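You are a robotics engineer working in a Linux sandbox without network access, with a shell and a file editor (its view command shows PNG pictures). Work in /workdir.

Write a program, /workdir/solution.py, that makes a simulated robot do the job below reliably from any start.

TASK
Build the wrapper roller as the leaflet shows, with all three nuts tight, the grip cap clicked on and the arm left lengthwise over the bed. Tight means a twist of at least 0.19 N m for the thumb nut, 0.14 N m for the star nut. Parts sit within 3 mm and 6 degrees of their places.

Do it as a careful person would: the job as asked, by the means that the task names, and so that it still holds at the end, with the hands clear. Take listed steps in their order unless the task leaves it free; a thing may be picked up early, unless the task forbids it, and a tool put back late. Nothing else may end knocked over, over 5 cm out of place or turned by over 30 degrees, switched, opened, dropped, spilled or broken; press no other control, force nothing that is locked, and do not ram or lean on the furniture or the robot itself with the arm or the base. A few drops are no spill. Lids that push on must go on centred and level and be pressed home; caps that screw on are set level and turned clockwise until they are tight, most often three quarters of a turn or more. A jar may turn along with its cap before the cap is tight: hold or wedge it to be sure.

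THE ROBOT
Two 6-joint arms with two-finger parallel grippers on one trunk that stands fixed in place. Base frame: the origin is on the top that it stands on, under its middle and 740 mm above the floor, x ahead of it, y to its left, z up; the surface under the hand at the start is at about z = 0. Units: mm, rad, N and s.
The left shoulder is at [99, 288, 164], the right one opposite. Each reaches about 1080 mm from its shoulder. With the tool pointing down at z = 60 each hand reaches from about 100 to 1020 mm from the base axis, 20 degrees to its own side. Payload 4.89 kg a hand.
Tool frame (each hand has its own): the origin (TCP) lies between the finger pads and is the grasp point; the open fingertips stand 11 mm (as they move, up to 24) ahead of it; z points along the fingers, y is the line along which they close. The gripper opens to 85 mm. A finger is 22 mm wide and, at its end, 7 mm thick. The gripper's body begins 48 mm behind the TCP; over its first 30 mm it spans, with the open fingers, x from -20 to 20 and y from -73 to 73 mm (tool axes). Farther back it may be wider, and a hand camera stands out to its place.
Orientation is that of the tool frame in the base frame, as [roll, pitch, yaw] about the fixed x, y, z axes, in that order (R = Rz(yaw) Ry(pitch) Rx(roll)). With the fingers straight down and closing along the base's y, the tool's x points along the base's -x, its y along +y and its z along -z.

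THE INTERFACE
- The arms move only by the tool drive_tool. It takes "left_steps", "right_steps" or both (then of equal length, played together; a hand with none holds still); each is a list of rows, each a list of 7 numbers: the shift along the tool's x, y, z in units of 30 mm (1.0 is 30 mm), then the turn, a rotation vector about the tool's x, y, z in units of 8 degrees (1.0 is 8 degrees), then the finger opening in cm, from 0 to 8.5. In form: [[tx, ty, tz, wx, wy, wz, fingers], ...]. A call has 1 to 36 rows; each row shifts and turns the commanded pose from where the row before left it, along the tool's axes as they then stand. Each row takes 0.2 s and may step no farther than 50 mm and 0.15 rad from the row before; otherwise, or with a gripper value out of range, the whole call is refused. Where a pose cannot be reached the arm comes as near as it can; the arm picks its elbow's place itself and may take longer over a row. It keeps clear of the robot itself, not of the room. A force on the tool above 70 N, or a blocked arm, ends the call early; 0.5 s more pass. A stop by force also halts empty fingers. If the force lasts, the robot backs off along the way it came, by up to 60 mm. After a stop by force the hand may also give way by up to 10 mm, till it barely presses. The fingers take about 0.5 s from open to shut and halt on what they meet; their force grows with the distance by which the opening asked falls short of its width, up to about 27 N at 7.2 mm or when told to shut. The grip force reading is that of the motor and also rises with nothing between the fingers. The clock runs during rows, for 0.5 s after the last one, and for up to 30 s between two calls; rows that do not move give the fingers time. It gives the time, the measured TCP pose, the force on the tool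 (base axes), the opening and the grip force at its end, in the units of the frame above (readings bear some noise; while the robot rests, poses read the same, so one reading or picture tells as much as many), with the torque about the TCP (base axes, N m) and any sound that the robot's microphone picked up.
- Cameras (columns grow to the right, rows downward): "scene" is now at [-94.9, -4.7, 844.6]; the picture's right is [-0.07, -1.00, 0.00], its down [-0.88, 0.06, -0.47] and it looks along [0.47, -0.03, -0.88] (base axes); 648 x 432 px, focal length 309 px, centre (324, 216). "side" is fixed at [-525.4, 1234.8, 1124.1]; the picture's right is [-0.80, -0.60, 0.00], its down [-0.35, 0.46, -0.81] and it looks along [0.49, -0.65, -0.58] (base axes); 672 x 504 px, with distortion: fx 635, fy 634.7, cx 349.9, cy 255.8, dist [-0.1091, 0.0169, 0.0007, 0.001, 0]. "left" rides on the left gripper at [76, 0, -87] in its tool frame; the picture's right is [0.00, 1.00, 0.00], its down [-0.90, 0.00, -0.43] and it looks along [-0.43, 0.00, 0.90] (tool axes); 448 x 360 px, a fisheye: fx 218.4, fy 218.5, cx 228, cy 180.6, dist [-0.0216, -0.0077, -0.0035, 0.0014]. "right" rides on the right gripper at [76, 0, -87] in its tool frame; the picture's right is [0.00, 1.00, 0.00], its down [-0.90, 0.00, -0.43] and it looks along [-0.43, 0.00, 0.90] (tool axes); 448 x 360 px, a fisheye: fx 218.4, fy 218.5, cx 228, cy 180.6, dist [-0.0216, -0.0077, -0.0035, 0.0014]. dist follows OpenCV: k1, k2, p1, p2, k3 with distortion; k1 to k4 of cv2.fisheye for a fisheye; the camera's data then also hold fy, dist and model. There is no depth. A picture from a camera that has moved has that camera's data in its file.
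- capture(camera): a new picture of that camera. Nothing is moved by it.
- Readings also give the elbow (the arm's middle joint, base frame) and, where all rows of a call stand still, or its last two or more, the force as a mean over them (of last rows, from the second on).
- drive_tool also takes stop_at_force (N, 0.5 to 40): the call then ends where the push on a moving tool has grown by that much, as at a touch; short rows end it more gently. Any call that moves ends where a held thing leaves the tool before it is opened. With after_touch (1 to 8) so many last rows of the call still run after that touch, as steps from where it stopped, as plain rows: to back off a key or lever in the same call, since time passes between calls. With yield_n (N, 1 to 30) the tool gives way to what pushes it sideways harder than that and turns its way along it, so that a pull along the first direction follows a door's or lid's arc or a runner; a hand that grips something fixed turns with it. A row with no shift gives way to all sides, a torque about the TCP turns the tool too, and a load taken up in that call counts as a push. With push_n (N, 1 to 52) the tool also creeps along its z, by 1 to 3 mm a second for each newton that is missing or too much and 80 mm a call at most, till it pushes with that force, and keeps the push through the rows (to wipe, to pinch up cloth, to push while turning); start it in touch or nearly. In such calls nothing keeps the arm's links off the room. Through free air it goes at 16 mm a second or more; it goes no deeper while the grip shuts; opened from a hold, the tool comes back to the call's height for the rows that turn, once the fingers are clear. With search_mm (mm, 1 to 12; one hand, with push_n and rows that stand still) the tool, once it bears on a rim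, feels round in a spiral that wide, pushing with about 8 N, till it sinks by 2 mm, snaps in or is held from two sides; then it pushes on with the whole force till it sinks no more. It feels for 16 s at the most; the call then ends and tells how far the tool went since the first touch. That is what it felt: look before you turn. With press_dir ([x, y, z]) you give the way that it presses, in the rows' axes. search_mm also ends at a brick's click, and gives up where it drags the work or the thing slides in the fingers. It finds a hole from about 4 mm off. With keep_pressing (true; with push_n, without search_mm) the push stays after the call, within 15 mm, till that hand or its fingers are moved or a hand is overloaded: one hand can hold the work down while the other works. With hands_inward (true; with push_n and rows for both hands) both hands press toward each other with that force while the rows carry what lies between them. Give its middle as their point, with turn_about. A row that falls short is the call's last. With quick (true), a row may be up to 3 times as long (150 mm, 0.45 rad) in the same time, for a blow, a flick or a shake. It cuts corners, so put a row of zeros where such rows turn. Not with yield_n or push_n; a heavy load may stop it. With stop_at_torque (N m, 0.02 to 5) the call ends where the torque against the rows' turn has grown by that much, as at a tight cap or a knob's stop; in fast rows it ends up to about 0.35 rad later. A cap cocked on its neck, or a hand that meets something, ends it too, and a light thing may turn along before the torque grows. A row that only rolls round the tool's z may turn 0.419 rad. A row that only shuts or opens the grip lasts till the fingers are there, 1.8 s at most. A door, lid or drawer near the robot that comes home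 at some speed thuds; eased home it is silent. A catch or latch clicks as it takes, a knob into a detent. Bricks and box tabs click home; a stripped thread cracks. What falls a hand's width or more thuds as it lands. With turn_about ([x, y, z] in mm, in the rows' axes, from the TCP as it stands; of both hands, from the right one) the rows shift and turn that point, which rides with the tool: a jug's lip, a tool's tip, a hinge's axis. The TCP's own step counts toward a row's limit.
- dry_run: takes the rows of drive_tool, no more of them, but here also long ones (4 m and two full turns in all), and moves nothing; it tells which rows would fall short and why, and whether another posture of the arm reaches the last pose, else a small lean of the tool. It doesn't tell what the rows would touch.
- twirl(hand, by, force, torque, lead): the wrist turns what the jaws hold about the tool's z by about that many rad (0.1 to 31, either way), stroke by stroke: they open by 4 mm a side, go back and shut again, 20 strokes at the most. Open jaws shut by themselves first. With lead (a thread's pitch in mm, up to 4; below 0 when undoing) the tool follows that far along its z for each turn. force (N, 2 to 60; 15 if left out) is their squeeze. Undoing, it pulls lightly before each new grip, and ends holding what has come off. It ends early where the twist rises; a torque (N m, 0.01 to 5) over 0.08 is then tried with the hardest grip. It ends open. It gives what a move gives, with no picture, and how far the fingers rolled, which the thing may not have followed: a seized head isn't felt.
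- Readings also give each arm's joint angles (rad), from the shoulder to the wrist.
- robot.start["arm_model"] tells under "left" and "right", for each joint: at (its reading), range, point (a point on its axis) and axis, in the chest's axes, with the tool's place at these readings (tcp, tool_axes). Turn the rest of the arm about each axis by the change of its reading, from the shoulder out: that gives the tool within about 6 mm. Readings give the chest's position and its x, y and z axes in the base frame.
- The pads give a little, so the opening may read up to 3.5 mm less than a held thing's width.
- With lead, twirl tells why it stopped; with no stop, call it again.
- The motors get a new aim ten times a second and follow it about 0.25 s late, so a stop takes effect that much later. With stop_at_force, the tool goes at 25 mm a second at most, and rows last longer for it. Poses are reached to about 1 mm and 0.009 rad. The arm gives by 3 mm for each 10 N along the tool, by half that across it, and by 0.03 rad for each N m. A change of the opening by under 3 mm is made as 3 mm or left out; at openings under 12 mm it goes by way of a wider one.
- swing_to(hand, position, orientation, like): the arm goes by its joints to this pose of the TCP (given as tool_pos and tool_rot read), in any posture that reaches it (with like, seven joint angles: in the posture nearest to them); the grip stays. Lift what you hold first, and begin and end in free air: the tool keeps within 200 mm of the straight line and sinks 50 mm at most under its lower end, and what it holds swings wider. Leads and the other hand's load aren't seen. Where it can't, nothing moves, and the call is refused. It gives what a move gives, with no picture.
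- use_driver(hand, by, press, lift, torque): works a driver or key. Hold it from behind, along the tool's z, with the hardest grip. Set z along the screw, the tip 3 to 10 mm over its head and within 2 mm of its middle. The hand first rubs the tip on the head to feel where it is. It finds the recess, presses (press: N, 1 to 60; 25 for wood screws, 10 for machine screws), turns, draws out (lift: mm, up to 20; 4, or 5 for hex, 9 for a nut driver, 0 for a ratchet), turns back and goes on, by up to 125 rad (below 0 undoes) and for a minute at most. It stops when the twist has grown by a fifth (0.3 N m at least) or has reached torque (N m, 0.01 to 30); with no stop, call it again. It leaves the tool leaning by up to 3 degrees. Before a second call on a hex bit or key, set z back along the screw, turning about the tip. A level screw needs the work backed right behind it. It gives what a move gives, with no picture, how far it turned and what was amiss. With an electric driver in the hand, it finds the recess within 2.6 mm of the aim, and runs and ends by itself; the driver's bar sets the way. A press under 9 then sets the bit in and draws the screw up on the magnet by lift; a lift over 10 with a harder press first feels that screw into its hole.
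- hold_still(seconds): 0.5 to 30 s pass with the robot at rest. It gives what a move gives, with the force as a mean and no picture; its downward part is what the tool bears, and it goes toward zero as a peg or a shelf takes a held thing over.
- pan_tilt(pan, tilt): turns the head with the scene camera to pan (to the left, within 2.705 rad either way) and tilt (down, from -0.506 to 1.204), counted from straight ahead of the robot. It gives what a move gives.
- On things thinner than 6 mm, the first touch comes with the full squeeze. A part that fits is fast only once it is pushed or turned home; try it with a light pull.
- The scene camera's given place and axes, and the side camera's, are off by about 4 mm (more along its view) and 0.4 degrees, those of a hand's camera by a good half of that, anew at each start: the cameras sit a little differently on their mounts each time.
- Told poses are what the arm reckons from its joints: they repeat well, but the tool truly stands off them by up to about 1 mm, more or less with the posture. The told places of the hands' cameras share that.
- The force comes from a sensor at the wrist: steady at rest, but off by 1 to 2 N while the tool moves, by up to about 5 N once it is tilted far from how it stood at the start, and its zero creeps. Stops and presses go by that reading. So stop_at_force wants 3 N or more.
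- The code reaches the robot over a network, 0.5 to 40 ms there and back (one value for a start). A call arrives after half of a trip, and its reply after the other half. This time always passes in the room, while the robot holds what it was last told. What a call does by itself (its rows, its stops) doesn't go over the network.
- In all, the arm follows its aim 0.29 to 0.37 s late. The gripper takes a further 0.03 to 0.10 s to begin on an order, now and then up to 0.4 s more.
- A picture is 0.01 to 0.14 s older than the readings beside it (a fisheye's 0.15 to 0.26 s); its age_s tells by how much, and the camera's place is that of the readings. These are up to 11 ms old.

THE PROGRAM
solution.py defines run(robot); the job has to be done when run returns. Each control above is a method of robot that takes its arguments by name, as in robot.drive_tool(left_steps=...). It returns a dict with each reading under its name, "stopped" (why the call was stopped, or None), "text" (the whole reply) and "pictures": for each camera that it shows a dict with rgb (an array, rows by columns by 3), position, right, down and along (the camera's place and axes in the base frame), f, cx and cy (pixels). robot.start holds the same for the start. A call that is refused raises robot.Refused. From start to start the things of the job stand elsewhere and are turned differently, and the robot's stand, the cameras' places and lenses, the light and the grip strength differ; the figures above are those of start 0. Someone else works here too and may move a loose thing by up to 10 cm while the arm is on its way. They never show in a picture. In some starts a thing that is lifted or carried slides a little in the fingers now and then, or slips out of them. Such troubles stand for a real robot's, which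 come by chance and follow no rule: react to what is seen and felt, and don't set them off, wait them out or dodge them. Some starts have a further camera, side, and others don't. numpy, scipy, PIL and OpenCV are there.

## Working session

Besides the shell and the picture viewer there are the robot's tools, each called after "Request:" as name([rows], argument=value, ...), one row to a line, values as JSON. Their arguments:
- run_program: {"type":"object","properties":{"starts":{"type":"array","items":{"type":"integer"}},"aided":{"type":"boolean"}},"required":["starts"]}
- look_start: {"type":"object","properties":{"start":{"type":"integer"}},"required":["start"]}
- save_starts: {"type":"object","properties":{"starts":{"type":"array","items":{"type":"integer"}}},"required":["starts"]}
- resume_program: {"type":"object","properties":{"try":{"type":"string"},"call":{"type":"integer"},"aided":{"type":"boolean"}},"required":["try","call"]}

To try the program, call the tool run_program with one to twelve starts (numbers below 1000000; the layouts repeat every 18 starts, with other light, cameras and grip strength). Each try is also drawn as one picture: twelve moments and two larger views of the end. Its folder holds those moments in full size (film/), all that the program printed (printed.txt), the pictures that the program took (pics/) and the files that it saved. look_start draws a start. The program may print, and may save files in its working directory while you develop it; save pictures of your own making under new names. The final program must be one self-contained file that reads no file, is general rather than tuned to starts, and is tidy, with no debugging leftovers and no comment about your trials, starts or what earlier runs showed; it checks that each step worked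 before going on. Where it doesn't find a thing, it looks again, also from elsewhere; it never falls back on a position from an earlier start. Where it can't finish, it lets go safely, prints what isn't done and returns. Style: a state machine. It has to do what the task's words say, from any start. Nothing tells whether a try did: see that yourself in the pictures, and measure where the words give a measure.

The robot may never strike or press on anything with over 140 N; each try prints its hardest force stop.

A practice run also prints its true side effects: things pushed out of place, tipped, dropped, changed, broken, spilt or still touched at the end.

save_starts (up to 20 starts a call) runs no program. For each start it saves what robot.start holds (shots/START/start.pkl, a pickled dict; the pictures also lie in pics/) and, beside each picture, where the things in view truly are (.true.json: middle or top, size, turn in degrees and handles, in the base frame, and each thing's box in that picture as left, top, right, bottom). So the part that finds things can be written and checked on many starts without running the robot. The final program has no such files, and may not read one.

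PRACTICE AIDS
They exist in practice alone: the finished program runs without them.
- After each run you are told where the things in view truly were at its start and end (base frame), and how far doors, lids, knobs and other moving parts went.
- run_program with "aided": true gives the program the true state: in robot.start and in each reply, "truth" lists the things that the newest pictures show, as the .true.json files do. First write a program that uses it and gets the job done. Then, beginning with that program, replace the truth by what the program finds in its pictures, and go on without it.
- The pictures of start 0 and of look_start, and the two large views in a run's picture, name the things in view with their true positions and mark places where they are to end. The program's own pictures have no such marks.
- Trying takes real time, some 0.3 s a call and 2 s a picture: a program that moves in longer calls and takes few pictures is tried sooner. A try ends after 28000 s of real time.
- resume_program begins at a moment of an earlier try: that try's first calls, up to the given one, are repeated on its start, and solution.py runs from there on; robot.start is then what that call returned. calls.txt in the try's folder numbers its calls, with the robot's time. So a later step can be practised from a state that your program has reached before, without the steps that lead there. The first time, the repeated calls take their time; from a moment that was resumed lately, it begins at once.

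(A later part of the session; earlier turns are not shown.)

```bash
cd /workdir; sed -n 620,1130p solution.py
```

```text
            "bright": (light > 0.17) & plain,
            "grey": np.hypot(warm, gold) < 0.22,
            "table": (light > -0.45) & (light < 0.3) & plain}


def table_plan(view):
    """The table as the view shows it: a grid of points, which of them show, and their colour
    over that of the bare table around them."""
    if "plan" not in view.cache:
        span = min(0.95 * view.eye[2] + 40, 400)
        ahead = view.eye[:2] + 0.5 * view.eye[2] * view.pose[:2, 2]
        steps = np.arange(-span, span, PLAN_STEP)
        grid = level_grid(ahead[0] + steps, ahead[1] + steps, 10.0)
        image, shown = view.plan(grid)
        logs = np.log(cv2.GaussianBlur(image, (0, 0), 0.7) + 10)
        table = table_colour(logs[shown][::7])
        ratio = logs - table
        bare = shown & (np.ptp(ratio, axis=2) < 0.08) & (abs(ratio.mean(2)) < 0.4)
        light = np.clip(np.where(bare, ratio.mean(2), 0) * 200 + 128, 0, 255).astype(np.uint8)
        around = cv2.resize(cv2.medianBlur(light[::3, ::3].copy(), 19), light.shape[::-1])
        view.cache["plan"] = grid, shown, ratio - ((around - 128.0) / 200)[..., None], table
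    return view.cache["plan"]


def table_colour(logs):
    """The most common of the dull, rather dark colours."""
    dull = logs[(np.ptp(logs, axis=1) < 0.3) & (logs.mean(1) < math.log(205))]
    if len(dull) < 20:
        return np.median(logs, 0)
    counts, bins = np.histogram(dull.mean(1), 40, (3, 5.6))
    light = bins[gaussian_filter1d(counts.astype(float), 1.5).argmax()]
    return np.median(dull[abs(dull.mean(1) - light) < 0.25], 0)


def blobs(view, colour):
    """Patches of a colour on the table: middle, heading, length and width of each."""
    if colour not in view.cache:
        grid, shown, ratio, _ = table_plan(view)
        masks, found = colour_masks(ratio), []
        darks = [masks["dark"] & (ratio.mean(-1) < level) for level in (-0.2, -0.33, -0.46)]
        greys = [*darks[:2], masks["bright"], masks["dark"] | masks["bright"]]
        for mask in {"dark": darks, "grey": greys}.get(colour, [masks[colour]]):
            mask = cv2.morphologyEx((mask & shown).astype(np.uint8), cv2.MORPH_CLOSE, np.ones((3, 3), np.uint8))
            for contour in cv2.findContours(mask, cv2.RETR_EXTERNAL, cv2.CHAIN_APPROX_SIMPLE)[0]:
                if cv2.contourArea(contour) * PLAN_STEP ** 2 < 90:
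                    continue
                corners = grid[contour[:, 0, 1], contour[:, 0, 0], :2].astype(np.float32)
                middle, (length, width), angle = cv2.minAreaRect(corners)
                if width > length:
                    length, width, angle = width, length, angle + 90
                if all(np.hypot(*(middle - other[0][:2])) + abs(length - other[2]) > 4 for other in found):
                    found.append((np.r_[middle, 10.0], angle * DEG, length, width))
        view.cache[colour] = found
    return view.cache[colour]


def guesses(view, kind, rest):
    """Poses, with turns to try, at which patches in a view could be a part that lies in `rest`."""
    hull = apply(rest, kind.hull)
    size, middle = np.ptp(hull, axis=0), apply(rest, kind.middle())
    longest, shortest = max(size[:2]), min(size[:2])
    level = min(middle[2], 40.0)
    for point, heading, length, width in blobs(view, kind.colour):
        slant = np.hypot(*(point - view.eye)[:2]) / view.eye[2]
        smear = size[2] * slant * 1.3 + 14
        if not (0.6 * longest < length < 1.25 * longest + smear and 0.3 * shortest < width < 1.25 * shortest + smear):
            continue
        point = view.eye + (point - view.eye) * (view.eye[2] - level) / (view.eye[2] - point[2])
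        if kind.fold == 0 and abs(rest[2, 2]) > 0.9:
            headings, yaws = [0.0], [0.0]
        elif longest > 50:
            heading -= 90 * DEG * (size[1] > size[0])
            headings = [heading] if kind.fold == 2 else [heading, heading + math.pi]
            yaws = np.arange(-3, 4) * 4 / longest
        else:
            fold = kind.fold if abs(rest[2, 2]) > 0.9 else 1
            headings, yaws = [0.0], np.arange(0, 360 / fold, 10) * DEG
        for yaw in headings:
            yield place(*point[:2], yaw=yaw) @ shift(-middle[0], -middle[1]) @ rest, yaws, 7 + longest / 10


def colour_match(view, kind, pose):
    """From 0.4 to 1, by how much of a part at this pose has its colour. Glare, and the grey sheen
    of a dark part, count half."""
    low, high = kind.hull.min(0), kind.hull.max(0)
    inner = low + (high - low) * np.random.default_rng(0).random((600, 3))
    inner = apply(pose, inner[kind.shape.distance(inner) < -1.2])
    inner = inner[view.shows(inner)]
    if not len(inner):
        return 0.4
    masks = colour_masks(view.over_table(inner))
    shiny = (view.sample(view.project(inner)[None])[0].min(1) > 220) | masks["grey"] & (kind.colour == "dark")
    return 0.4 + 0.6 * float(np.maximum(masks[kind.colour], 0.5 * shiny).mean())


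def overlap(view, kind, pose):
    """How well a part's silhouette at this pose agrees with the patch of its colour."""
    hull = apply(pose, kind.hull) - view.eye
    cast = view.eye + hull * hull[:, 2].max() / hull[:, 2:]
    grid = level_grid(*np.linspace(cast.min(0) - 3, cast.max(0) + 3, 50).T[:2], cast[0, 2]).reshape(-1, 3)
    if not view.shows(grid).all():
        return 0.8
    inside = kind.shape.at(pose).hides(2 * grid - view.eye, view.eye)
    coloured = colour_masks(view.over_table(grid))[kind.colour]
    return (inside & coloured).sum() / ((inside | coloured).sum() + 1)


def bare_share(view, kind, pose):
    """How much of the ground right around a part at this pose looks like the bare table."""
    hull = apply(pose, kind.hull)
    out = (hull - hull.mean(0)) * [1, 1, 0]
    around = hull * [1, 1, 0] + 14 * out / (np.linalg.norm(out, axis=1, keepdims=True) + 1e-6)
    around = around[view.shows(around) & ~kind.shape.at(pose).hides(around, view.eye)]
    return float(colour_masks(view.over_table(around))["table"].mean()) if len(around) else 0.0


@dataclass(eq=False)
class Part:
    kind: Kind
    pose: np.ndarray
    score: float = 1.0             # how sure it is that this is such a part

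    def middle(self):
        return apply(self.pose, self.kind.middle())

    def shape(self):
        return self.kind.shape.at(self.pose)

    def near(self, other):
        """Whether the two take up the same room."""
        return min(self.shape().distance(other.middle()[None])[0], other.shape().distance(self.middle()[None])[0],
                   np.linalg.norm(self.middle() - other.middle()) - 12) < 8


def refit(view, part, span, yaws=(0.0,)):
    """Fits a part that rests on its support within `span` of where it is thought to be."""
    pose, score = rough_fit([view], part.kind.shape, part.pose, span, yaws, about=part.middle())
    if score < 0.2:
        return Fit(pose, 0.0)
    return fine_fit([view], part.kind.shape, pose, [3, 3, 0.02, 0, 0, 0.1], shift(*apply(pose, part.kind.middle())))


def sightings(view, kind, rests, wanted):
    """What one view shows that could be parts of a kind; there may be several for one thing."""
    found = []
    for rest in rests:
        for guess, yaws, span in guesses(view, kind, rest):
            fit = refit(view, Part(kind, guess), span, yaws) if wanted(Part(kind, guess)) else None
            if fit and fit.weakest > 0.22:
                alone = 0.65 + 0.35 * min(1.0, 1.5 * bare_share(view, kind, fit.pose))
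                score = fit.weakest * colour_match(view, kind, fit.pose) * min(1.0, fit.seen / 0.7) * alone
                found.append(Part(kind, fit.pose, score))
    return [part for part in found if part.score > 0.22]


def distinct(parts):
    """The best of each group of parts that take up the same room, the best first."""
    kept = []
    for part in sorted(parts, key=lambda part: -part.score):
        if not any(part.near(other) for other in kept):
            kept.append(part)
    return kept


def find_parts(views, kind, rests, wanted):
    """What could be parts of a kind, the best first. It counts for a part if two views show it."""
    seen = [part for view in views for part in distinct(sightings(view, kind, rests, wanted))]
    found = []
    for part in distinct(seen):
        scores = sorted(other.score for other in seen if np.linalg.norm(other.middle() - part.middle()) < 10)
        second = scores[-2] if len(scores) > 1 else 0.3
        found.append(Part(kind, part.pose, 0.7 * part.score + 0.3 * second))
    return sorted(found, key=lambda part: -part.score)


def pinpoint(views, parts):
    """Refines sightings of one part in all views at once, free to tilt. Returns the one that
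    fits best, a long outline counting for more than a short one, or None."""
    best = (0.0, None)
    for part in parts:
        kind = part.kind
        flat, _ = rough_fit(views, kind.shape, part.pose, 4, about=part.middle())
        reaches = (6, 5, 4) + REACHES if np.ptp(kind.hull) > 100 else REACHES
        fit = fine_fit(views, kind.shape, flat, [3, 3, 2, 0.1, 0.1, 0.1], shift(*apply(flat, kind.middle())),
                       reaches=reaches)
        score = fit.weakest * max(colour_match(view, kind, fit.pose) for view in views)
        heights = apply(flat, kind.hull)[:, 2]
        rests_flat = heights.min() < BED_TOP + 2.5 and abs(apply(fit.pose, kind.hull)[:, 2] - heights).max() < 3.5
        merit = score * fit.length ** 0.25
        if kind.name == "bearing block":       # its inner edges are too faint to tell which way up it is
            merit *= np.prod([overlap(view, kind, fit.pose) for view in views])
        if score > 0.45 and merit > best[0]:
            best = (merit, Part(kind, flat if rests_flat else fit.pose))
    return best[1]


def find_plate(views):
    """The middle and heading of the bed's plate: the rectangle that all views agree on."""
    step = 2.5
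    grid = level_grid(np.arange(0, 800, step), np.arange(-700, 700, step), BED_TOP)
    total, count = np.zeros(grid.shape[:2] + (2,), np.float32), np.full(grid.shape[:2], 0.7, np.float32)
    for view in views:
        image, shown = view.plan(grid)
        shown &= np.linalg.norm(grid[..., :2] - view.eye[:2], axis=2) < 1.1 * view.eye[2]
        total += edge_field(image) * shown[..., None]
        count += shown
    edges = cv2.GaussianBlur(total / count[..., None], (0, 0), 1.0)
    rim = Box((-BED_LENGTH / 2, BED_LENGTH / 2), (-BED_WIDTH / 2, BED_WIDTH / 2), (0, 0))
    points, ways, _ = Shape(rim).edges(np.zeros(3), step)
    points, ways = points[ways[:, 2] == 0], ways[ways[:, 2] == 0]
    weights = np.where(ways[:, 0] == 0, 2.0, 1.0)
    half, best = int(BED_LENGTH / step * 0.56), (-np.inf, None)
    for yaw in np.arange(0, 180, 1.5) * DEG:
        cells = tuple((np.round(apply(turn(z=yaw), points)[:, :2] / step).astype(int) + half).T)
        doubled = 2 * (np.arctan2(ways[:, 1], ways[:, 0]) + yaw)
        score = 0
        for layer, value in enumerate((np.cos(doubled), -np.sin(doubled))):
            kernel = np.zeros((2 * half + 1,) * 2, np.float32)
            np.add.at(kernel, cells, value * weights / weights.sum())
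            score = score + cv2.filter2D(edges[..., layer], -1, kernel, borderType=cv2.BORDER_CONSTANT)
        if score.max() > best[0]:
            best = (score.max(), place(*grid[np.unravel_index(score.argmax(), score.shape)][:2], yaw=yaw))
    return best[1], best[0]


def find_bed(views, before):
    """The bed's pose. Unless it is known from before, the end that has the pivot stud is told by trying both."""
    plate, score = find_plate(views)
    ends = []
    for yaw in (0, math.pi):
        pose = plate @ turn(z=yaw) @ shift(PIVOT_INSET - BED_LENGTH / 2)
        pose = fine_fit(views, PLATE, pose, [4, 4, 0.1, 0, 0, 0.03], reaches=(4, 3, 2)).pose
        near = sorted(views, key=lambda view: apart(view.pose, pose))[:6]
        stud = np.mean(sorted(rough_fit([view], PIVOT, pose, 5)[1] for view in near)[-3:])
        ends.append((stud if before is None else pose[:3, 0] @ before[:3, 0], pose))
    (other, _), (stud, pose) = sorted(ends, key=lambda end: end[0])
    if score < 0.35 or stud < other + 0.1:
        raise Setback("the bed was not found")
    return pose


def find_leaflet(views, bed):
    """Where the leaflet stands: the pose at which its sheet is busy with print, and its surroundings are not."""
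    upright = LEAFLET.groups[0][0]
    sheet = apply(upright, [(0, y, z) for y in np.linspace(-203, 203, 11) for z in (6, 40, 80, 130)])
    around = apply(upright, [(0, y, z) for y in (-230, 230) for z in (10, 40, 70, 100)])
    around = np.vstack([around, [(-20, y, 0) for y in np.linspace(-190, 190, 9)]])
    signs = np.r_[np.full(len(sheet), 1 / len(sheet)), np.full(len(around), -0.5 / len(around))]
    places = level_grid(np.arange(300, 800, 10), np.arange(-500, 500, 10), 0).reshape(-1, 1, 3)
    layers = [view.busy(PLATE.at(bed)) for view in views]
    best = (0.4, None)
    for yaw in np.arange(-12, 13, 4) * DEG:
        points = places + apply(turn(z=yaw), np.vstack([sheet, around]))
        busy, counts = sum(view.sample(view.project(points), layer) for view, layer in zip(views, layers)).T
        scores = signs @ (busy / (counts + 0.3))
        if scores.max() > best[0]:
            best = (scores.max(), place(*places[scores.argmax(), 0], yaw=yaw))
    if best[1] is None:
        raise Setback("the leaflet was not found")
    near = sorted(views, key=lambda view: apart(view.pose, best[1]))[:6]
    return rough_fit(near, LEAFLET, shift(15) @ best[1], 32, np.arange(-7, 8) * DEG)[0]


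def find_mount(views, arm, fork):
    """How a camera sits off its told place, and the swing arm's pose, from views of a fork from all round."""
    for view in views:
        view.correct(np.eye(4))
    seen = [refit(view, arm, 12, np.arange(-3, 4) * DEG).pose for view in views]
    rows = np.vstack([np.c_[np.eye(2), -view.pose[:2, :3]] for view in views] + [np.eye(5)[2:] / 4])
    places = np.r_[np.concatenate([apply(pose, (fork, 0, 0))[:2] for pose in seen]), 0, 0, 0]
    solved = np.linalg.lstsq(rows, places, rcond=None)[0]
    mount = shift(*solved[2:])
    pose = place(*solved[:2], arm.pose[2, 3], yaw_of(sum(seen))) @ shift(-fork)
    for view in views:
        view.correct(mount)
    fit, mount = fine_fit(views, ARM.shape, pose, [3, 3, 1, 0.01, 0.01, 0.03], mount=mount,
                          region=(apply(pose, (fork, 0, 0)), 120.0), reaches=(4, 3, 2, 1.5, 1.2, 1.2))
    each = [fine_fit([view], ARM.shape, fit.pose, [1, 1, 0.02, 0, 0, 0.01]).quality for view in views]
    if fit.quality < 0.45 or min(each) < 0.35:
        raise Setback("the swing arm did not show well enough to calibrate a camera")
    return mount, fit.pose


# ---------------------------------------------------------------------------------------------
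# The arms
# ---------------------------------------------------------------------------------------------

DOWN = np.diag([-1.0, 1.0, -1.0, 1.0])      # fingers down, closing along y, camera toward -x
UPPER_ARM, FOREARM, WRIST_LINK, WRIST_OFFSET, TOOL_LENGTH = 425.0, 392.0, 100.0, 134.0, 242.0
WRIST_RANGE, PAD, HOUSING = 172 * DEG, 11.0, 163.0
STIFFNESS = 3.2                             # N for each mm that the arm gives along the tool
SENSOR_LEVER = 0.11                         # m from the force sensor to the TCP
MOST_ROWS, ROW_SHIFT, ROW_TURN, ROW_ROLL = 36, 42.0, 0.135, 0.4


def rod(start, end, radius, margin=0.0):
    """Balls (x, y, z, radius) that fill a rod."""
    count = int(np.linalg.norm(np.subtract(end, start)) / radius) + 2
    return np.c_[np.linspace(start, end, count), np.full(count, radius + margin)]


def moved_balls(pose, balls):
    return np.c_[apply(pose, balls[:, :3]), balls[:, 3]]


@functools.lru_cache(maxsize=None)
def gripper_balls(opening):
    """The gripper with its camera in the tool frame, with the gap that each piece should keep."""
    tip, gap, swing = fingertip(opening), opening / 2, 0.8 * (1 - opening / FULL_OPENING) - 0.13
    knuckle = np.array([0, 30.6 + 31.8 * math.cos(swing), 31.8 * math.sin(swing) - 83.5])
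    rods = [rod((0, -22, -69), (0, 22, -69), 21, 2), rod((0, 0, -108), (0, 0, -150), 39, 5),
            rod((45, 0, -102), (78, 0, -96), 27, 5)]
    for x, y in itertools.product((-1, 1), repeat=2):
        mirror, elbow = np.array([x, y, 1]), np.array([7, gap + 25, tip - 51])
        pieces = [rod((7, gap + 3.8, tip - 4), (7, gap + 3.8, tip - 36), 3.8),
                  [(PAD, gap, tip, 0), (PAD, gap + 7.5, tip, 0)],
                  rod((6, gap + 7, tip - 32), elbow, 6.5, 1.5), rod(elbow, knuckle + [7, 0, 0], 6.5, 2),
                  rod((14, 13, -77), (14, gap + 8, tip - 44.5), 6, 1.5)]
        rods.append(np.vstack(pieces) * np.r_[mirror, 1])
    return np.vstack(rods)


def line(start, goal):
    """The straight way between two poses, as a function from 0..1 to poses."""
    way, about = goal[:3, 3] - start[:3, 3], rotation_of(inverse(start) @ goal)
    return lambda t: shift(*t * way) @ start @ turn(*t * about)


def backed(pose, height):
    """The tool drawn back along its own axis until it has risen by `height`, unless it leans very far."""
    return pose @ shift(z=height / min(pose[2, 2], -0.7))


def righted(pose):
    """The tool turned about the TCP to point straight down."""
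    return place(*pose[:3, 3], math.atan2(-pose[1, 0] - pose[0, 1], pose[1, 1] - pose[0, 0])) @ DOWN


def rows_needed(leg):
    poses = [leg(t) for t in np.linspace(0, 1, 9)]
    steps = [inverse(a) @ b for a, b in zip(poses, poses[1:])]
    return 8 * max(max(np.linalg.norm(step[:3, 3]) / ROW_SHIFT, np.linalg.norm(rotation_of(step)) / ROW_TURN)
                   for step in steps)


def eased(leg, speed=1.0):
    """Poses along a leg, one for each row, that start and end gently."""
    needed = rows_needed(leg)
    for count in itertools.count(1):
        ramp = np.minimum(np.arange(count), np.arange(count)[::-1])
        sizes = np.minimum(speed, 0.18 + 0.3 * ramp)
        if sizes.sum() >= needed:
            return [leg(t) for t in np.cumsum(sizes) / sizes.sum()]


def rows_between(poses, opening):
    steps = [inverse(a) @ b for a, b in zip(poses, poses[1:])]
    return [np.r_[step[:3, 3] / 30, rotation_of(step) / (8 * DEG), opening / 10].tolist() for step in steps]


class Hand:
    """One arm with its gripper and camera."""

    def __init__(self, robot, side):
        self.robot, self.side = robot, side
        self.outward = 1 if side == "left" else -1
        self.shoulder = np.add(robot.start["chest position"], robot.start["arm_model"][side]["point"][0])
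        self.mount = np.eye(4)                 # how the camera sits off its told place
        self.opening = FULL_OPENING            # as asked; `width` is as read
        self.heard = False                     # whether something has snapped home
        self.read(robot.start)

    def read(self, reply):
        self.pose = shift(*reply[f"{self.side}_tool_pos"])
        self.pose[:3, :3] = Rotation.from_euler("xyz", reply[f"{self.side}_tool_rot"]).as_matrix()
        self.heard |= any(word in str(reply.get("heard")) for word in ("snap", "click"))
        self.width = reply[f"{self.side}_gripper_width"]
        force = np.array(reply[f"{self.side}_ft_force"])
        self.force = np.array(reply.get(f"{self.side}_mean force", force))
        self.torque = reply[f"{self.side}_torque"] + np.cross(SENSOR_LEVER * self.pose[:3, 2], force - self.force)
        return reply

    # Where the arm can be

    def posture(self, pose):
        """The arm's heading, the wrist's reach along it, and the wrist's three turns."""
        x, y, _ = apply(pose, (0, 0, -TOOL_LENGTH)) - self.shoulder
        reach = math.sqrt(max(x * x + y * y - WRIST_OFFSET ** 2, 0.0))
        heading = wrap(math.atan2(y, x) + self.outward * math.atan2(WRIST_OFFSET, reach))
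        wrist = turn(z=-heading) @ pose @ DOWN
        return (heading, reach, math.atan2(wrist[0, 2], wrist[2, 2]), -math.asin(np.clip(wrist[1, 2], -1, 1)),
                math.atan2(wrist[1, 0], wrist[1, 1]))

    def fold(self, pose):
        """The wrist and the joint at the forearm's end, from the shoulder and along the arm's heading."""
        _, reach, pitch, _, _ = self.posture(pose)
        height = pose[2, 3] - TOOL_LENGTH * pose[2, 2] - self.shoulder[2]
        wrist = np.array([reach, -self.outward * WRIST_OFFSET, height])
        return wrist, wrist - WRIST_LINK * np.array([math.cos(pitch), 0, -math.sin(pitch)])

    def cramp(self, pose):
        """How near the arm is to the ends of its travel: 0 at ease, 1 at the most."""
        span = math.hypot(*self.fold(pose)[1][::2])
        return max(0.0, (210 - span) / 85, (abs(self.posture(pose)[4]) - WRIST_RANGE) / (30 * DEG) + 1)

    def links(self, pose):
        """Balls around the links next to the shoulder and next to the wrist; None if out of reach."""
        (heading, reach, _, _, roll), (wrist, joint) = self.posture(pose), self.fold(pose)
        span = math.hypot(joint[0], joint[2])
        if reach < 95 or not 125 < span < UPPER_ARM + FOREARM - 25 or abs(roll) > WRIST_RANGE or abs(heading) > 2.9:
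            return None
        rise = math.atan2(joint[2], joint[0]) + math.acos(
            (UPPER_ARM ** 2 + span ** 2 - FOREARM ** 2) / (2 * UPPER_ARM * span))
        elbow, aside = UPPER_ARM * np.array([math.cos(rise), 0, math.sin(rise)]), wrist * [0, 1, 0]
        frame = place(*self.shoulder, heading)
        inner = [rod((0, 0, -150), (0, 0, 0), 62), rod((0, 0, 0), aside, 58), rod(aside, aside + elbow, 45)]
        outer = [rod(elbow, joint - aside, 45, 15), rod(joint - aside, joint, 48, 15), rod(joint, wrist, 48, 15),
                 rod(wrist, apply(inverse(frame) @ pose, (0, 0, -170)), 45, 10)]
        return moved_balls(frame, np.vstack(inner)), moved_balls(frame, np.vstack(outer))

    def body(self, pose):
        """The room that the whole arm takes up."""
        gripper = moved_balls(pose, rod((0, 0, -40), (0, 0, -130), 85))
        return Shape(Balls(np.vstack([gripper, *(self.links(pose) or ())])))

    def rest(self, heading, height=350):
        """A pose high up and out of the other arm's way."""
        out = shift(380, -self.outward * WRIST_OFFSET, height)
        return place(*self.shoulder[:2], yaw=self.outward * heading) @ out @ DOWN

    def brushes(self, goal, things):
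        """Whether the shoulder's housing would brush something as the arm swings round to a pose."""
        headings = np.linspace(self.posture(self.pose)[0], self.posture(goal)[0], 24)
        ends = [apply(place(*self.shoulder, heading), (0, -self.outward * HOUSING, 0)) for heading in headings]
        gaps = things.distance(np.array(ends))
        return gaps.min() < min(58, gaps[0] - 1)

    def gaps(self, poses, opening, room, load=None):
        """For each pose the gaps between the pieces of the arm, or of its load, and everything else."""
        tool = gripper_balls(round(opening))
        if load is not None:
            tool = np.vstack([tool, np.c_[load, np.zeros(len(load))]])
        balls, own = [], []
        for pose in poses:
            links = self.links(pose)
            if links is None:
                balls.append(np.zeros((1, 4)))
                own.append(np.array([-1e3]))
                continue
            inner, outer = links
            ends = moved_balls(pose, tool)
            balls.append(np.vstack([ends, outer]))
            to_inner = Balls(inner).distance(ends[:, :3]) - ends[:, 3]
            own.append(np.r_[to_inner, np.full(len(outer), np.inf)])
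        joined = np.vstack(balls)
        gaps = np.minimum(room.distance(joined[:, :3]) - joined[:, 3], np.concatenate(own))
        return np.split(gaps, np.cumsum([len(some) for some in balls])[:-1])

    def arc(self, start, goal, bend):
        """The way round the shoulder between two poses, drawn in by `bend`; a load stays level."""
        a, b = np.array(self.posture(start)), np.array(self.posture(goal))
        spin = b[0] + b[4] - a[0] - a[4]
        rest = rotation_of(inverse(turn(z=spin) @ start) @ goal)
        chord = (a[1] + b[1]) / 2 * (1 - math.cos((b[0] - a[0]) / 2))

        def at(t):
            heading, reach = (a + t * (b - a))[:2]
            reach = max(reach - 4 * t * (1 - t) * (0 if bend is None else chord + bend), min(a[1], b[1], 220))
            pose = turn(z=t * spin) @ start @ turn(*t * rest)
            wrist = apply(place(*self.shoulder, heading), (reach, -self.outward * WRIST_OFFSET, 0))
            pose[:2, 3] = wrist[:2] + TOOL_LENGTH * pose[:2, 2]
            pose[2, 3] += t * (goal[2, 3] - start[2, 3])
            return pose
        return at

    def routes(self, start, goal, opening, room, load=None):
        """Clear ways between two poses: up from the one, over, and down to the other. The lowest
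        come first, and those with little room to spare last."""
        tool = gripper_balls(round(opening))[:, :3] if load is None else load

        def least_gap(leg, first=0):
            ts = np.linspace(0, 1, int(2 * rows_needed(leg)) + 3)[first:]
            return min(gaps.min() for gaps in self.gaps([leg(t) for t in ts], opening, room, load))

        def way_up(pose, height):
            rise = max(0.0, height - apply(pose, tool)[:, 2].min())
            choices = [raised(pose, rise), backed(pose, rise)] + [raised(righted(pose), rise)] * (load is None)
            tops = [min(gaps.min(), 14.0) for gaps in self.gaps(choices, opening, room, load)]
            for number in np.argsort(np.negative(tops), kind="stable"):
                if number < 2 or least_gap(line(pose, choices[number]), 1) > -3:
                    return choices[number], tops[number]

        tight = []
        for height in (40,) * (load is not None) + (60,) * bool(apart(start, goal) < 30) + (90, 140, 200, 290):
            ends, gaps = zip(way_up(start, height), way_up(goal, height))
            wanted = min(gaps) - 2
            for bend in (0, None, 90) * bool(wanted > (11 if height == 40 else -12)):
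                legs = [line(start, ends[0]), self.arc(*ends, bend), line(ends[1], goal)]
                gap = least_gap(legs[1])
                if gap > wanted:
                    yield legs
                elif gap > 4 and height > 60:
                    tight.append((gap, legs))
        yield from (legs for _, legs in sorted(tight, key=lambda way: -way[0]))

    def can_follow(self, legs):
        """Asks the robot whether the arm can go along these legs from where it stands."""
        counts = np.array([rows_needed(leg) for leg in legs]) + 0.01
        counts = np.ceil(counts * min(0.5, (MOST_ROWS - len(legs)) / counts.sum())).astype(int)
        poses = [leg(t) for leg, count in zip(legs, counts) for t in np.linspace(0, 1, count + 1)[1:]]
        try:
```

```bash
cd /workdir; sed -n 1130,1620p solution.py
```

```text
        try:
            reply = self.robot.dry_run(**{f"{self.side}_steps": rows_between([self.pose] + poses, self.opening)})
        except self.robot.Refused:
            return False
        return "every row is in reach" in reply["text"]

    # Moves

    def drive(self, poses, settle=2, **options):
        """Takes the tool through poses, a row for each. Returns the last reply."""
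        poses = [self.pose] + poses
        rows = rows_between(poses + poses[-1:] * settle, self.opening)
        for first in range(0, len(rows), MOST_ROWS):
            reply = self.read(self.robot.drive_tool(**{f"{self.side}_steps": rows[first:first + MOST_ROWS]}, **options))
            if "left the tool" in str(reply["stopped"]):
                raise Setback(f"something has slipped out of the {self.side} hand")
            if reply["stopped"]:
                break
        return reply

    def follow(self, legs, speed=1.0):
        """Goes along legs. If the arm meets something, it goes back a little of the way it came."""
        poses = [self.pose] + [pose for leg in legs if rows_needed(leg) > 0.02 for pose in eased(leg, speed)]
        stopped = poses[1:] and self.drive(poses[1:])["stopped"]
        misses = [np.linalg.norm(off[:3, 3]) + 100 * abs(off[:3, :3]).max() for off in np.array(poses) - self.pose]
        if stopped:
            reached = int(np.argmin(misses))
            self.drive(eased(line(self.pose, poses[max(0, reached - 2)]), 0.5))
        if stopped or misses[-1] > 12:
            raise Setback(f"the {self.side} arm did not get there")

    def move(self, goal, speed=1.0):
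        self.follow([line(self.pose, goal)], speed)

    def try_travel(self, goal, room, load=None, tries=2):
        """Goes to a pose if the arm can get there, gently if it carries something. Returns whether it did."""
        routes = self.routes(self.pose, goal, max(self.opening, self.width), room, load)
        for legs in itertools.islice(routes, tries):
            if self.can_follow(legs):
                self.follow(legs, 1.0 if load is None else 0.6)
                return True
        return False

    def travel(self, goal, room, load=None):
        if not self.try_travel(goal, room, load, 15):
            raise Setback(f"the {self.side} arm has no clear way")

    def draw_back(self, heights, room):
        """Draws the tool back along its axis by the first of these heights for which there is room, if any."""
        poses = [backed(self.pose, height) for height in heights]
        now, *then = [gaps.min() for gaps in self.gaps([self.pose] + poses, self.opening, room)]
        for pose, gap in zip(poses, then):
            if gap > min(now - 3, 0) and self.can_follow([line(self.pose, pose)]):
                return self.move(pose, 0.5)

    def feel(self, way, force, step=2.0, lead_in=()):
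        """Shifts the tool in short steps. Returns whether it stopped at a touch. It does not turn
        the tool, because the wrist follows small turns poorly and the tool would stray."""
        start = lead_in[-1] if lead_in else np.zeros(3)
        ways = np.linspace(start, way, max(1, round(np.linalg.norm(way - start) / step)) + 1)[1:]
        poses = [shift(*part) @ self.pose for part in (*lead_in, *ways)]
        return bool(self.drive(poses, 3, stop_at_force=force)["stopped"])

    def lower(self, way, force, rise=0.0):
        """Rises if told to, makes the level part of a shift, and feels its way straight down."""
        over = np.r_[way[:2], rise]
        return self.feel(way, force, lead_in=[over * (0, 0, 1)] * bool(rise) + [over] * 2)

    def screw(self, angle, pitch, torque, step):
        """Turns the tool clockwise down a thread. Returns the angle turned, and whether the twist stopped it."""
        start, roll = self.pose, self.posture(self.pose)[4]
        turns = np.linspace(0, angle, math.ceil(angle / step) + 1)[1:]
        reply = self.drive([start @ shift(z=pitch * a / (2 * math.pi)) @ turn(z=a) for a in turns], 3,
                           stop_at_torque=torque)
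        return roll - self.posture(self.pose)[4], bool(reply["stopped"])

    def regrip(self, opening, back, point):
        """Opens, rolls back by an angle, brings the TCP to a point and shuts again."""
        count = math.ceil(abs(back) / ROW_ROLL)
        rows = [[0] * 6 + [opening / 10]] + [[0] * 5 + [-back / count / (8 * DEG), opening / 10] for _ in range(count)]
        self.opening = opening
        self.read(self.robot.drive_tool(**{f"{self.side}_steps": rows + rows[:1] * 2}))
        there = shift(*point - self.pose[:3, 3]) @ self.pose
        rows = rows_between([self.pose, there, there], opening) + [[0] * 7] * 4
        self.opening = 0.0
        self.read(self.robot.drive_tool(**{f"{self.side}_steps": rows}))

    def set_fingers(self, opening):
        self.opening = min(opening, FULL_OPENING)
        self.drive([], settle=3)

    def look(self):
        return View(self.robot.capture(camera=self.side)["pictures"][self.side], self.pose, self.width, self.mount)


# ---------------------------------------------------------------------------------------------
# The leaflet's steps, and how each part is held
# ---------------------------------------------------------------------------------------------

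@dataclass(eq=False)
class Step:
    name: str
    kind: Kind
    on_arm: bool                   # whether `seat` is in the swing arm's frame or in the bed's
    seat: np.ndarray
    entry: float                   # the height over its seat at which the part meets what guides it
    leeway: float = 5.5            # a touch at most this high over the seat is taken for the seat
    torque: float = 0.0            # N m, at which a nut counts as tight
    pitch: float = 0.0
    push: float = 0.0              # N at the most, for a push fit
    releases: tuple = ((0, 0),)    # tilts about the part's x, each with the gap it leaves over the seat
    aside: bool = False            # whether the part is only put down, to be taken anew


def leaflet_steps():
    def on_bed(name, kind, z, **more):
        return Step(name, KINDS[kind], False, shift(z=z), PIVOT_TOP - z, **more)

    def on_arm(name, kind, x, y, z, top, **more):
        return Step(name, KINDS[kind], True, shift(x, y, z), top - z, **more)

    forks = list(zip(("inner", "outer"), FORKS))
    return [on_bed("lower pivot collar", "collar", BED_TOP),
            on_bed("swing arm", "swing arm", BED_TOP + 8),
            on_bed("upper pivot collar", "collar", BED_TOP + 8 + HUB_TOP),
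            on_bed("star nut", "star nut", PIVOT_SHOULDER + 0.3, torque=0.14, pitch=1.25),
            *[on_arm(f"{end} bearing block", "bearing block", x, 0, POCKET_FLOOR, FORK_TOP, leeway=1.8)
              for end, x in forks],
            on_arm("wiper", "wiper", MIDDLE, BAR_Y, BAR_TOP, WIPER_PIN_TOP),
            on_arm("drum", "drum", MIDDLE, 0, POCKET_FLOOR + 9.1, FORK_TOP + 4.5, leeway=2.5,
                   releases=((52, 8.5), (35, 18), (20, 24.5), (0, 35))),
            *[on_arm(f"{end} cover", "cover", x, 0, FORK_TOP, STUD_TOP) for end, x in forks],
            *[on_arm(f"{end} thumb nut", "thumb nut", x, PIN_Y, FORK_TOP + 10, STUD_TOP, torque=0.19, pitch=1.0)
              for end, x in forks],
            on_arm("handle collar", "collar", POST, 0, HANDLE_FOOT, POST_TOP),
            on_arm("grip", "grip", POST, 0, HANDLE_FOOT + 8, POST_TOP),
            on_arm("grip cap", "cap", POST, 0, POST_SHOULDER + 1, POST_TOP, push=52)]


@dataclass
class Hold:
    """The pads close along the part's y, turned by `across`, and may lean about that line."""
    width: float
    floor: float                   # how far down the part the pads reach
    leans: tuple = (0, 15, -15, 25, -25, 35, -35)
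    spot: tuple = (0, 0)
    across: float = 0.0

    def corner(self, lean):
        """Where the pads' lowest corner lies: toward the side of the lean, and above the part's origin."""
        return PAD * max(0.0, 1 - abs(lean) / (40 * DEG)), self.floor

    def tool(self, lean):
        """The tool's pose in the part's frame."""
        side, (aside, height) = math.copysign(1, lean), self.corner(lean)
        return (place(*self.spot, height, self.across) @ shift(side * aside) @ turn(y=lean) @ DOWN
                @ shift(side * PAD, 0, -fingertip(self.width)))


class PocketHold(Hold):
    """For a bearing block: a corner of the pads dips between the posts of the fork."""

    def corner(self, lean):
        return 11.7 * math.cos(2 * lean), self.floor - 11.7 * abs(math.sin(2 * lean))


HOLDS = {"collar": Hold(32, 1.8),
         "swing arm": Hold(13.6, 2.5, (0,), (167, BAR_Y)),
         "star nut": Hold(31.5, 5),
         "bearing block": PocketHold(14, 27.8, (32, 40, -32), across=90 * DEG),
         "wiper": Hold(14, 8),
         "drum": Hold(38.6, -6, (0,)),
         "cover": Hold(64, 1.8),
         "thumb nut": Hold(26.5, 5),
         "grip": Hold(32, 48),
         "cap": Hold(24, 3.5)}
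STROKE, PLAY = 120 * DEG, 0.6      # of the wrist on a nut; of a part on its stud
SPARE = 15.0                       # how much wider than a part the fingers stand on their way down
LOOK_BACK, HOVER = 60.0, 32.0      # how far the hand stays back to look at a part, and at its seat


def lying(pose):
    """The one of a part's axes that points up the most."""
    axis = abs(pose[2, :3]).argmax()
    return tuple(int(np.sign(pose[2, axis])) * (number == axis) for number in range(3))


def next_up(kind, up):
    """What points up after a quarter turn that brings a tumbled part nearer to upright."""
    return UP if up != OVER and np.ptp(kind.hull, axis=0) @ abs(np.cross(up, UP)) < 70 else SIDE


def turning_grasp(kind, up, lean, side):
    """The width between the pads and the tool's pose in the frame of a tumbled part. The tool
    leans from `up` toward what will be up next, so it is clear of the table both times."""
    up, new = np.array(up), np.array(next_up(kind, up))
    across, middle = side * np.cross(up, new), kind.middle()
    low_now, low_then = (max((kind.hull @ way).min() + 1.8, middle @ way - 14) for way in (up, new))
    tip = (low_now + PAD * math.sin(lean)) * up + (low_then + PAD * math.cos(lean)) * new + middle * abs(across)
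    width, along = np.ptp(kind.hull @ across), -math.cos(lean) * up - math.sin(lean) * new
    tool = shift(*tip - fingertip(width) * along)
    tool[:3, :3] = np.c_[np.cross(across, along), across, along]
    return width, tool


def grasps(part, step):
    """The ways to take a part for a step: a cost, the width between the pads, and the tool's pose."""
    kind, up = part.kind, lying(part.pose)
    if lying(step.seat) != up:
        leans = (60, 45, 30) if up == OVER else (30, 45, 60)
        return [(4 * number, *turning_grasp(kind, up, lean * DEG, side))
                for number, lean in enumerate(leans) for side in (1, -1)]
    rest = kind.rest(up)
    holds = [(np.eye(4), HOLDS[kind.name])] * (up == UP)
    if step.aside and not kind.stand and (up != UP or kind.fold == 2):
        size, middle = np.ptp(apply(rest, kind.hull), axis=0), apply(rest, kind.middle())
        holds += [(inverse(rest), Hold(width, max(1.8, middle[2] - 8), spot=middle[:2], across=across * DEG))
                  for width, across in ((size[1], 0), (size[0], 90)) if width < 40]
    steep = (50, -50) * (step.aside and not kind.stand)
    return [(abs(lean - 2), hold.width, frame @ hold.tool(lean * DEG)) for frame, hold in holds
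            for lean in ((0,) if step.torque or step.push else hold.leans + steep)]


def alike_poses(part):
    """The poses at which a part would look and lie as it does."""
    kind, up = part.kind, lying(part.pose)
    flips = [np.eye(4)] + [kind.spun(math.pi, 0, 0)] * (kind.flips and up != UP)
    poses = [part.pose @ flip @ like for flip in flips for like in kind.likenesses()]
    return [pose for pose in poses if pose[2, :3] @ up > part.pose[2, :3] @ up - 0.02]


# ---------------------------------------------------------------------------------------------
# What is known of the bench
# ---------------------------------------------------------------------------------------------

TABLE = Shape(Box((-2e3, 2e3), (-2e3, 2e3), (-100, 0)))
MAST = Shape(Cylinder(50, (0, 90)), Box((-100, 60), (-45, 45), (80, 120)), Cylinder(25, (0, 900)))


class Bench:
    def __init__(self, hands):
        self.feet = Shape(*[Cylinder(66, (0, 120), hand.shoulder[:2]) for hand in hands])
        self.bed = self.arm = self.leaflet = None      # poses; `arm` once it is on the pivot
        self.loose = []                                # parts on the table
        self.fitted = []                               # steps that are done
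        self.stands = {}                               # the shapes of those that parts were taken from
        self.idle = Shape()                            # the arm that waits

    def all_loose(self, kind):
        return [part for part in self.loose if part.kind is kind]

    def middle(self):
        return apply(self.bed, (BED_LENGTH / 2 - PIVOT_INSET, 0, 0))

    def base(self, step):
        return self.arm if step.on_arm else self.bed

    def seat(self, step):
        return self.arm if step.kind is ARM and step in self.fitted else self.base(step) @ step.seat

    def fitted_parts(self, skip=None):
        return sum((step.kind.shape.at(self.seat(step)) for step in self.fitted if step.kind is not skip), Shape())

    def fixtures(self):
        if self.bed is None:
            return MAST
        fixed = MAST + LEAFLET.at(self.leaflet) + (PLATE + PIVOT).at(self.bed)
        return sum(self.stands.values(), fixed + self.fitted_parts())

    def masked(self, views):
        """The same views, in which known things hide what lies behind them."""
        return [view.behind(self.fixtures() + self.feet) for view in views]

    def surroundings(self):
        if self.bed is None:
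            return Shape()
        aside = apply(inverse(self.leaflet), self.middle())[1]
        return (BEHIND_LEAFLET + NEIGHBOURS.at(shift(y=aside))).at(self.leaflet)

    def things(self, without=None):
        return sum((part.shape() for part in self.loose if part is not without), self.fixtures() + self.surroundings())

    def room(self, without=None, idle=None):
        """All that the working arm has to keep clear of."""
        return TABLE + self.things(without) + (self.idle if idle is None else idle)

    def free_spots(self, part, up):
        """A few poses for a part, with one of its axes up, on spots of the table that are easy to
        reach and that leave room for a leaning hand."""
        spots = level_grid(np.arange(150, 600, 15), self.middle()[1] + np.arange(-495, 500, 15), 0).reshape(-1, 3)
        things, rest = self.things(part), part.kind.rest(up)
        free = things.distance(spots + (0, 0, 15)) - np.ptp(part.kind.hull, axis=0)[:2].max() / 2
        overhead = np.min([things.distance(spots + (0, 0, z)) - 0.7 * z for z in (100, 200)], axis=0)
        merit = (3 * np.minimum(free, 30) + np.minimum(free, 75) + np.minimum(overhead, 70)
                 - 0.7 * np.maximum(abs(self.feet.distance(spots) - 350), 70))
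        spot = part.middle()
        for _ in range(3):
            merit = merit - 200 * (np.linalg.norm(spots - spot, axis=1) < 80)
            spot = spots[(merit - 0.05 * np.linalg.norm(spots - part.middle(), axis=1)).argmax()]
            yield shift(*(spot - apply(rest, part.kind.middle()))[:2]) @ rest

    def unknown(self, part):
        """Whether something sighted rests on the table or on the bed, where no known thing is."""
        middle, foot = part.middle(), apply(part.pose, part.kind.hull)[:, 2].min()
        outside = PLATE.at(self.bed).distance(np.array([[*middle[:2], BED_TOP / 2]]))[0]
        borne = outside > -4 if foot < BED_TOP - 1 else outside < 15 or part.kind.stand is not None
        taken = self.fixtures() + self.feet + self.surroundings()
        return (borne and taken.distance(middle[None])[0] > 2
                and not any(part.near(other) for other in self.loose))

    def aside(self, part, pose):
        """A step that only puts a part down."""
        return Step(part.kind.name, part.kind, False, inverse(self.bed) @ pose, 0.0, aside=True)

    def move_bed(self, bed):
        if self.arm is not None:
            self.arm = bed @ inverse(self.bed) @ self.arm
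        self.bed = bed

    def find_swing(self, views):
        """Finds the bed and the swing arm on it anew. Returns the angle between them."""
        views = [view.behind(self.fitted_parts(skip=ARM)) for view in views]
        under = [view.behind(ARM.shape.at(self.arm)) for view in views]
        plate = fine_fit(under, PLATE, self.bed, [3, 3, 0.1, 0, 0, 0.02])
        pose, _ = rough_fit(views, ARM.shape, raised(plate.pose, self.arm[2, 3]), 3, np.arange(-30, 31) * 0.6 * DEG)
        arm = fine_fit(views, ARM.shape, pose, [2, 2, 0.002, 0, 0, 0.02])
        if min(plate.quality, arm.quality) < 0.3:
            raise Setback("the swing arm was not seen on the bed")
        self.bed, self.arm = plate.pose, arm.pose
        return yaw_of(inverse(self.bed) @ self.arm)

    def locate(self, view, step):
        """Corrects the pose of what a step's part goes on. Returns whether the picture shows it."""
        view = view.behind(self.fitted_parts(skip=ARM if step.on_arm else None))
        region = (self.seat(step)[:3, 3], 170.0)
        if step.on_arm:
            shape, span, swings = ARM.shape, 4, np.arange(-9, 10) * 0.8 * DEG
        else:
            shape, span, swings = PLATE + PIVOT, 10, np.arange(-2, 3) * DEG
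        pose, _ = rough_fit([view], shape, self.base(step), span, swings, region, self.base(step)[:3, 3])
        pose = fine_fit([view], shape, pose, [3, 3, 0.002, 0, 0, 0.02], pose @ step.seat, region).pose
        frame = pose @ step.seat               # far edges tell the heading, near ones the place
        fit = fine_fit([view], shape, pose, [3, 3, 0.002, 0, 0, 0.002], frame, (frame[:3, 3], 100.0))
        if fit.quality > 0.35:
            self.arm, self.bed = (fit.pose, self.bed) if step.on_arm else (self.arm, fit.pose)
        return fit.quality > 0.35


# ---------------------------------------------------------------------------------------------
# Choosing a hand and a grasp
# ---------------------------------------------------------------------------------------------

def ranked(hand, options, opening, room):
    """Of the options at whose tool poses the arm is clear of the room, the roomiest, and the
    roomiest that is turned well away from it. An option is a pose to give back and a list of tool poses."""
    count = len(options[0][1])
    gaps = hand.gaps([pose for _, poses in options for pose in poses], opening, room)
    costs = []
    for number, (_, poses) in enumerate(options):
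        mine = np.concatenate(gaps[number * count:(number + 1) * count])
        if mine.min() > 0 and max(map(hand.cramp, poses)) < 0.7:
            roll = max(abs(hand.posture(pose)[4]) for pose in poses)
            costs.append((np.exp(-mine / 15).mean() + 0.01 * roll ** 2, number))
    best = [options[number][0] for _, number in sorted(costs)]
    return best[:1] + [pose for pose in best if np.linalg.norm(rotation_of(inverse(best[0]) @ pose)) > 1][:1]


def pick_options(hand, part, grasp, opening, room):
    """Those of a part's alike poses at which a hand can take it with this grasp."""
    options = [(pose, [backed(pose @ grasp, back) for back in (2.5, LOOK_BACK / 2, LOOK_BACK)])
               for pose in alike_poses(part)]
    return ranked(hand, options, opening, room)


def place_options(hand, step, seat, release, grasp, opening, room):
    """The goals at which a hand with this grasp can bring a step's part to its seat."""
    tilt, gap = release
    if step.aside:
        goals = [step.kind.spun(*yaw * DEG * seat[2, :3]) for yaw in range(0, 360, 20)]
    else:
        goals = [shift(z=gap) @ turn(x=tilt * DEG) @ like for like in step.kind.likenesses()]
    options = []
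    for goal in goals:
        tool = seat @ goal @ grasp
        poses = [raised(tool, 0.5), raised(tool, max(0.5, (step.entry - gap) / 2)), hover_pose(tool, step.entry - gap)]
        if step.torque:
            poses += [raised(tool, 0.5) @ turn(z=share * STROKE) for share in np.arange(1, 7) / 6]
        options.append((goal, poses))
    return ranked(hand, options, opening, room)


def hover_pose(tool, entry):
    return backed(raised(tool, max(entry, 0.0)), HOVER)


def next_tap(taps):
    """Where to aim for a hole, given for each tap on its rim the aim, how far the part strayed from
    that, and the height. A chamfer pushes the part toward the hole and lets it sink a little;
    what all taps have in common is the arm's own doing."""
    aims, strays, heights = map(np.array, zip(*taps))
    common = np.median(strays, 0) * (len(taps) > 1)
    spots = level_grid(*[np.arange(-4, 4.01, 0.1)] * 2, 0)[..., :2]
    odds = (1 + (spots ** 2).sum(2)) ** -2

    def near(spot, radius, power=2):
        return np.exp(-(np.linalg.norm(spots - spot, axis=2) / radius) ** power)

    for spot, pushed, depth in zip(aims + common, strays - common, np.median(heights) - heights):
        odds *= 1 - 0.9 * near(spot, PLAY, 4)
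        odds *= 1 + 8 * near(spot + 1.5 * pushed, PLAY) * (np.hypot(*pushed) > 0.45)
        odds *= 1 + 3 * near(spot, 1.5) * (depth > 0.6)
    return spots[np.unravel_index(cv2.GaussianBlur(odds, (0, 0), 3).argmax(), odds.shape)] - common


def load_points(kind, grasp):
    return apply(inverse(grasp), kind.hull[::len(kind.hull) // 150 + 1])


# ---------------------------------------------------------------------------------------------
# The state machine
# ---------------------------------------------------------------------------------------------

class State(enum.Enum):
    SURVEY = enum.auto()           # find the bed, the leaflet and the swing arm
    CALIBRATE = enum.auto()        # learn how the hand cameras sit, and find the other parts
    FIND = enum.auto()             # choose the next step's part
    SEARCH = enum.auto()           # look for a part that is missing
    PLAN = enum.auto()             # choose a hand and a grasp
    PICK = enum.auto()
    CARRY = enum.auto()
    SET_DOWN = enum.auto()         # leave a part on the table, to take it anew
    INSERT = enum.auto()
    FASTEN = enum.auto()           # screw a nut down and tight
    PRESS = enum.auto()            # click the cap on
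    VERIFY = enum.auto()
    INSPECT = enum.auto()          # see whether the swing arm lies along the bed
    STRAIGHTEN = enum.auto()
    RECOVER = enum.auto()
    FINISH = enum.auto()           # let go, stand clear and report
    STOP = enum.auto()


MOST_SETBACKS, MOST_DETOURS = 8, 14            # for one step


class Assembly:
    def __init__(self, robot):
        self.robot = robot
        self.hands = [Hand(robot, side) for side in SIDES]
        self.hand = self.hands[0]  # the one that works
        self.bench = Bench(self.hands)
        self.todo = leaflet_steps()
        self.views = []            # of the latest survey, each with the hand that took it
        self.part = None           # the part in work, at the pose at which it last lay
        self.grasp = None          # the tool in that part's frame, as planned
        self.width = 0.0           # of the part between the pads
        self.goal = None           # where the part is to be let go, relative to its seat
        self.gap = 0.0             # how far over its seat that is
        self.held = None           # the part in the tool's frame, while it is in the fingers
        self.lost_at = None        # the point near which a missing part should be
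        self.surveyed = self.calibrated = self.lengthwise = False
        self.setbacks = self.detours = 0
        self.survey_offsets = itertools.cycle([(0, 0), (130, 40), (50, -70), (-90, 60), (180, -30)])
        self.dice = np.random.default_rng(0)

    @property
    def step(self):
        return self.todo[0]

    def steps_left(self):
        return [step for step in self.todo if not step.aside]

    def run(self, state=State.SURVEY):
        """Each state is the method of its name, and returns the next. Whatever goes wrong leads to RECOVER."""
        while state is not State.STOP:
            try:
                state = getattr(self, state.name.lower())()
            except Exception as why:
                print(f"{state.name}: {why}")
                state = State.STOP if state is State.FINISH else State.RECOVER

    # Shared moves

    def other(self, hand):
        return self.hands[1 - self.hands.index(hand)]

    def rest_poses(self, hand, spot=None):
        """Where a hand may wait while the other works at a spot, the best first."""
        def drawbacks(pose):
            gap = 0 if spot is None else hand.body(pose).distance(spot + np.linspace((0, 0, 0), (0, 0, 400), 9)).min()
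            return hand.brushes(pose, self.bench.things()), -min(gap, 130)
```

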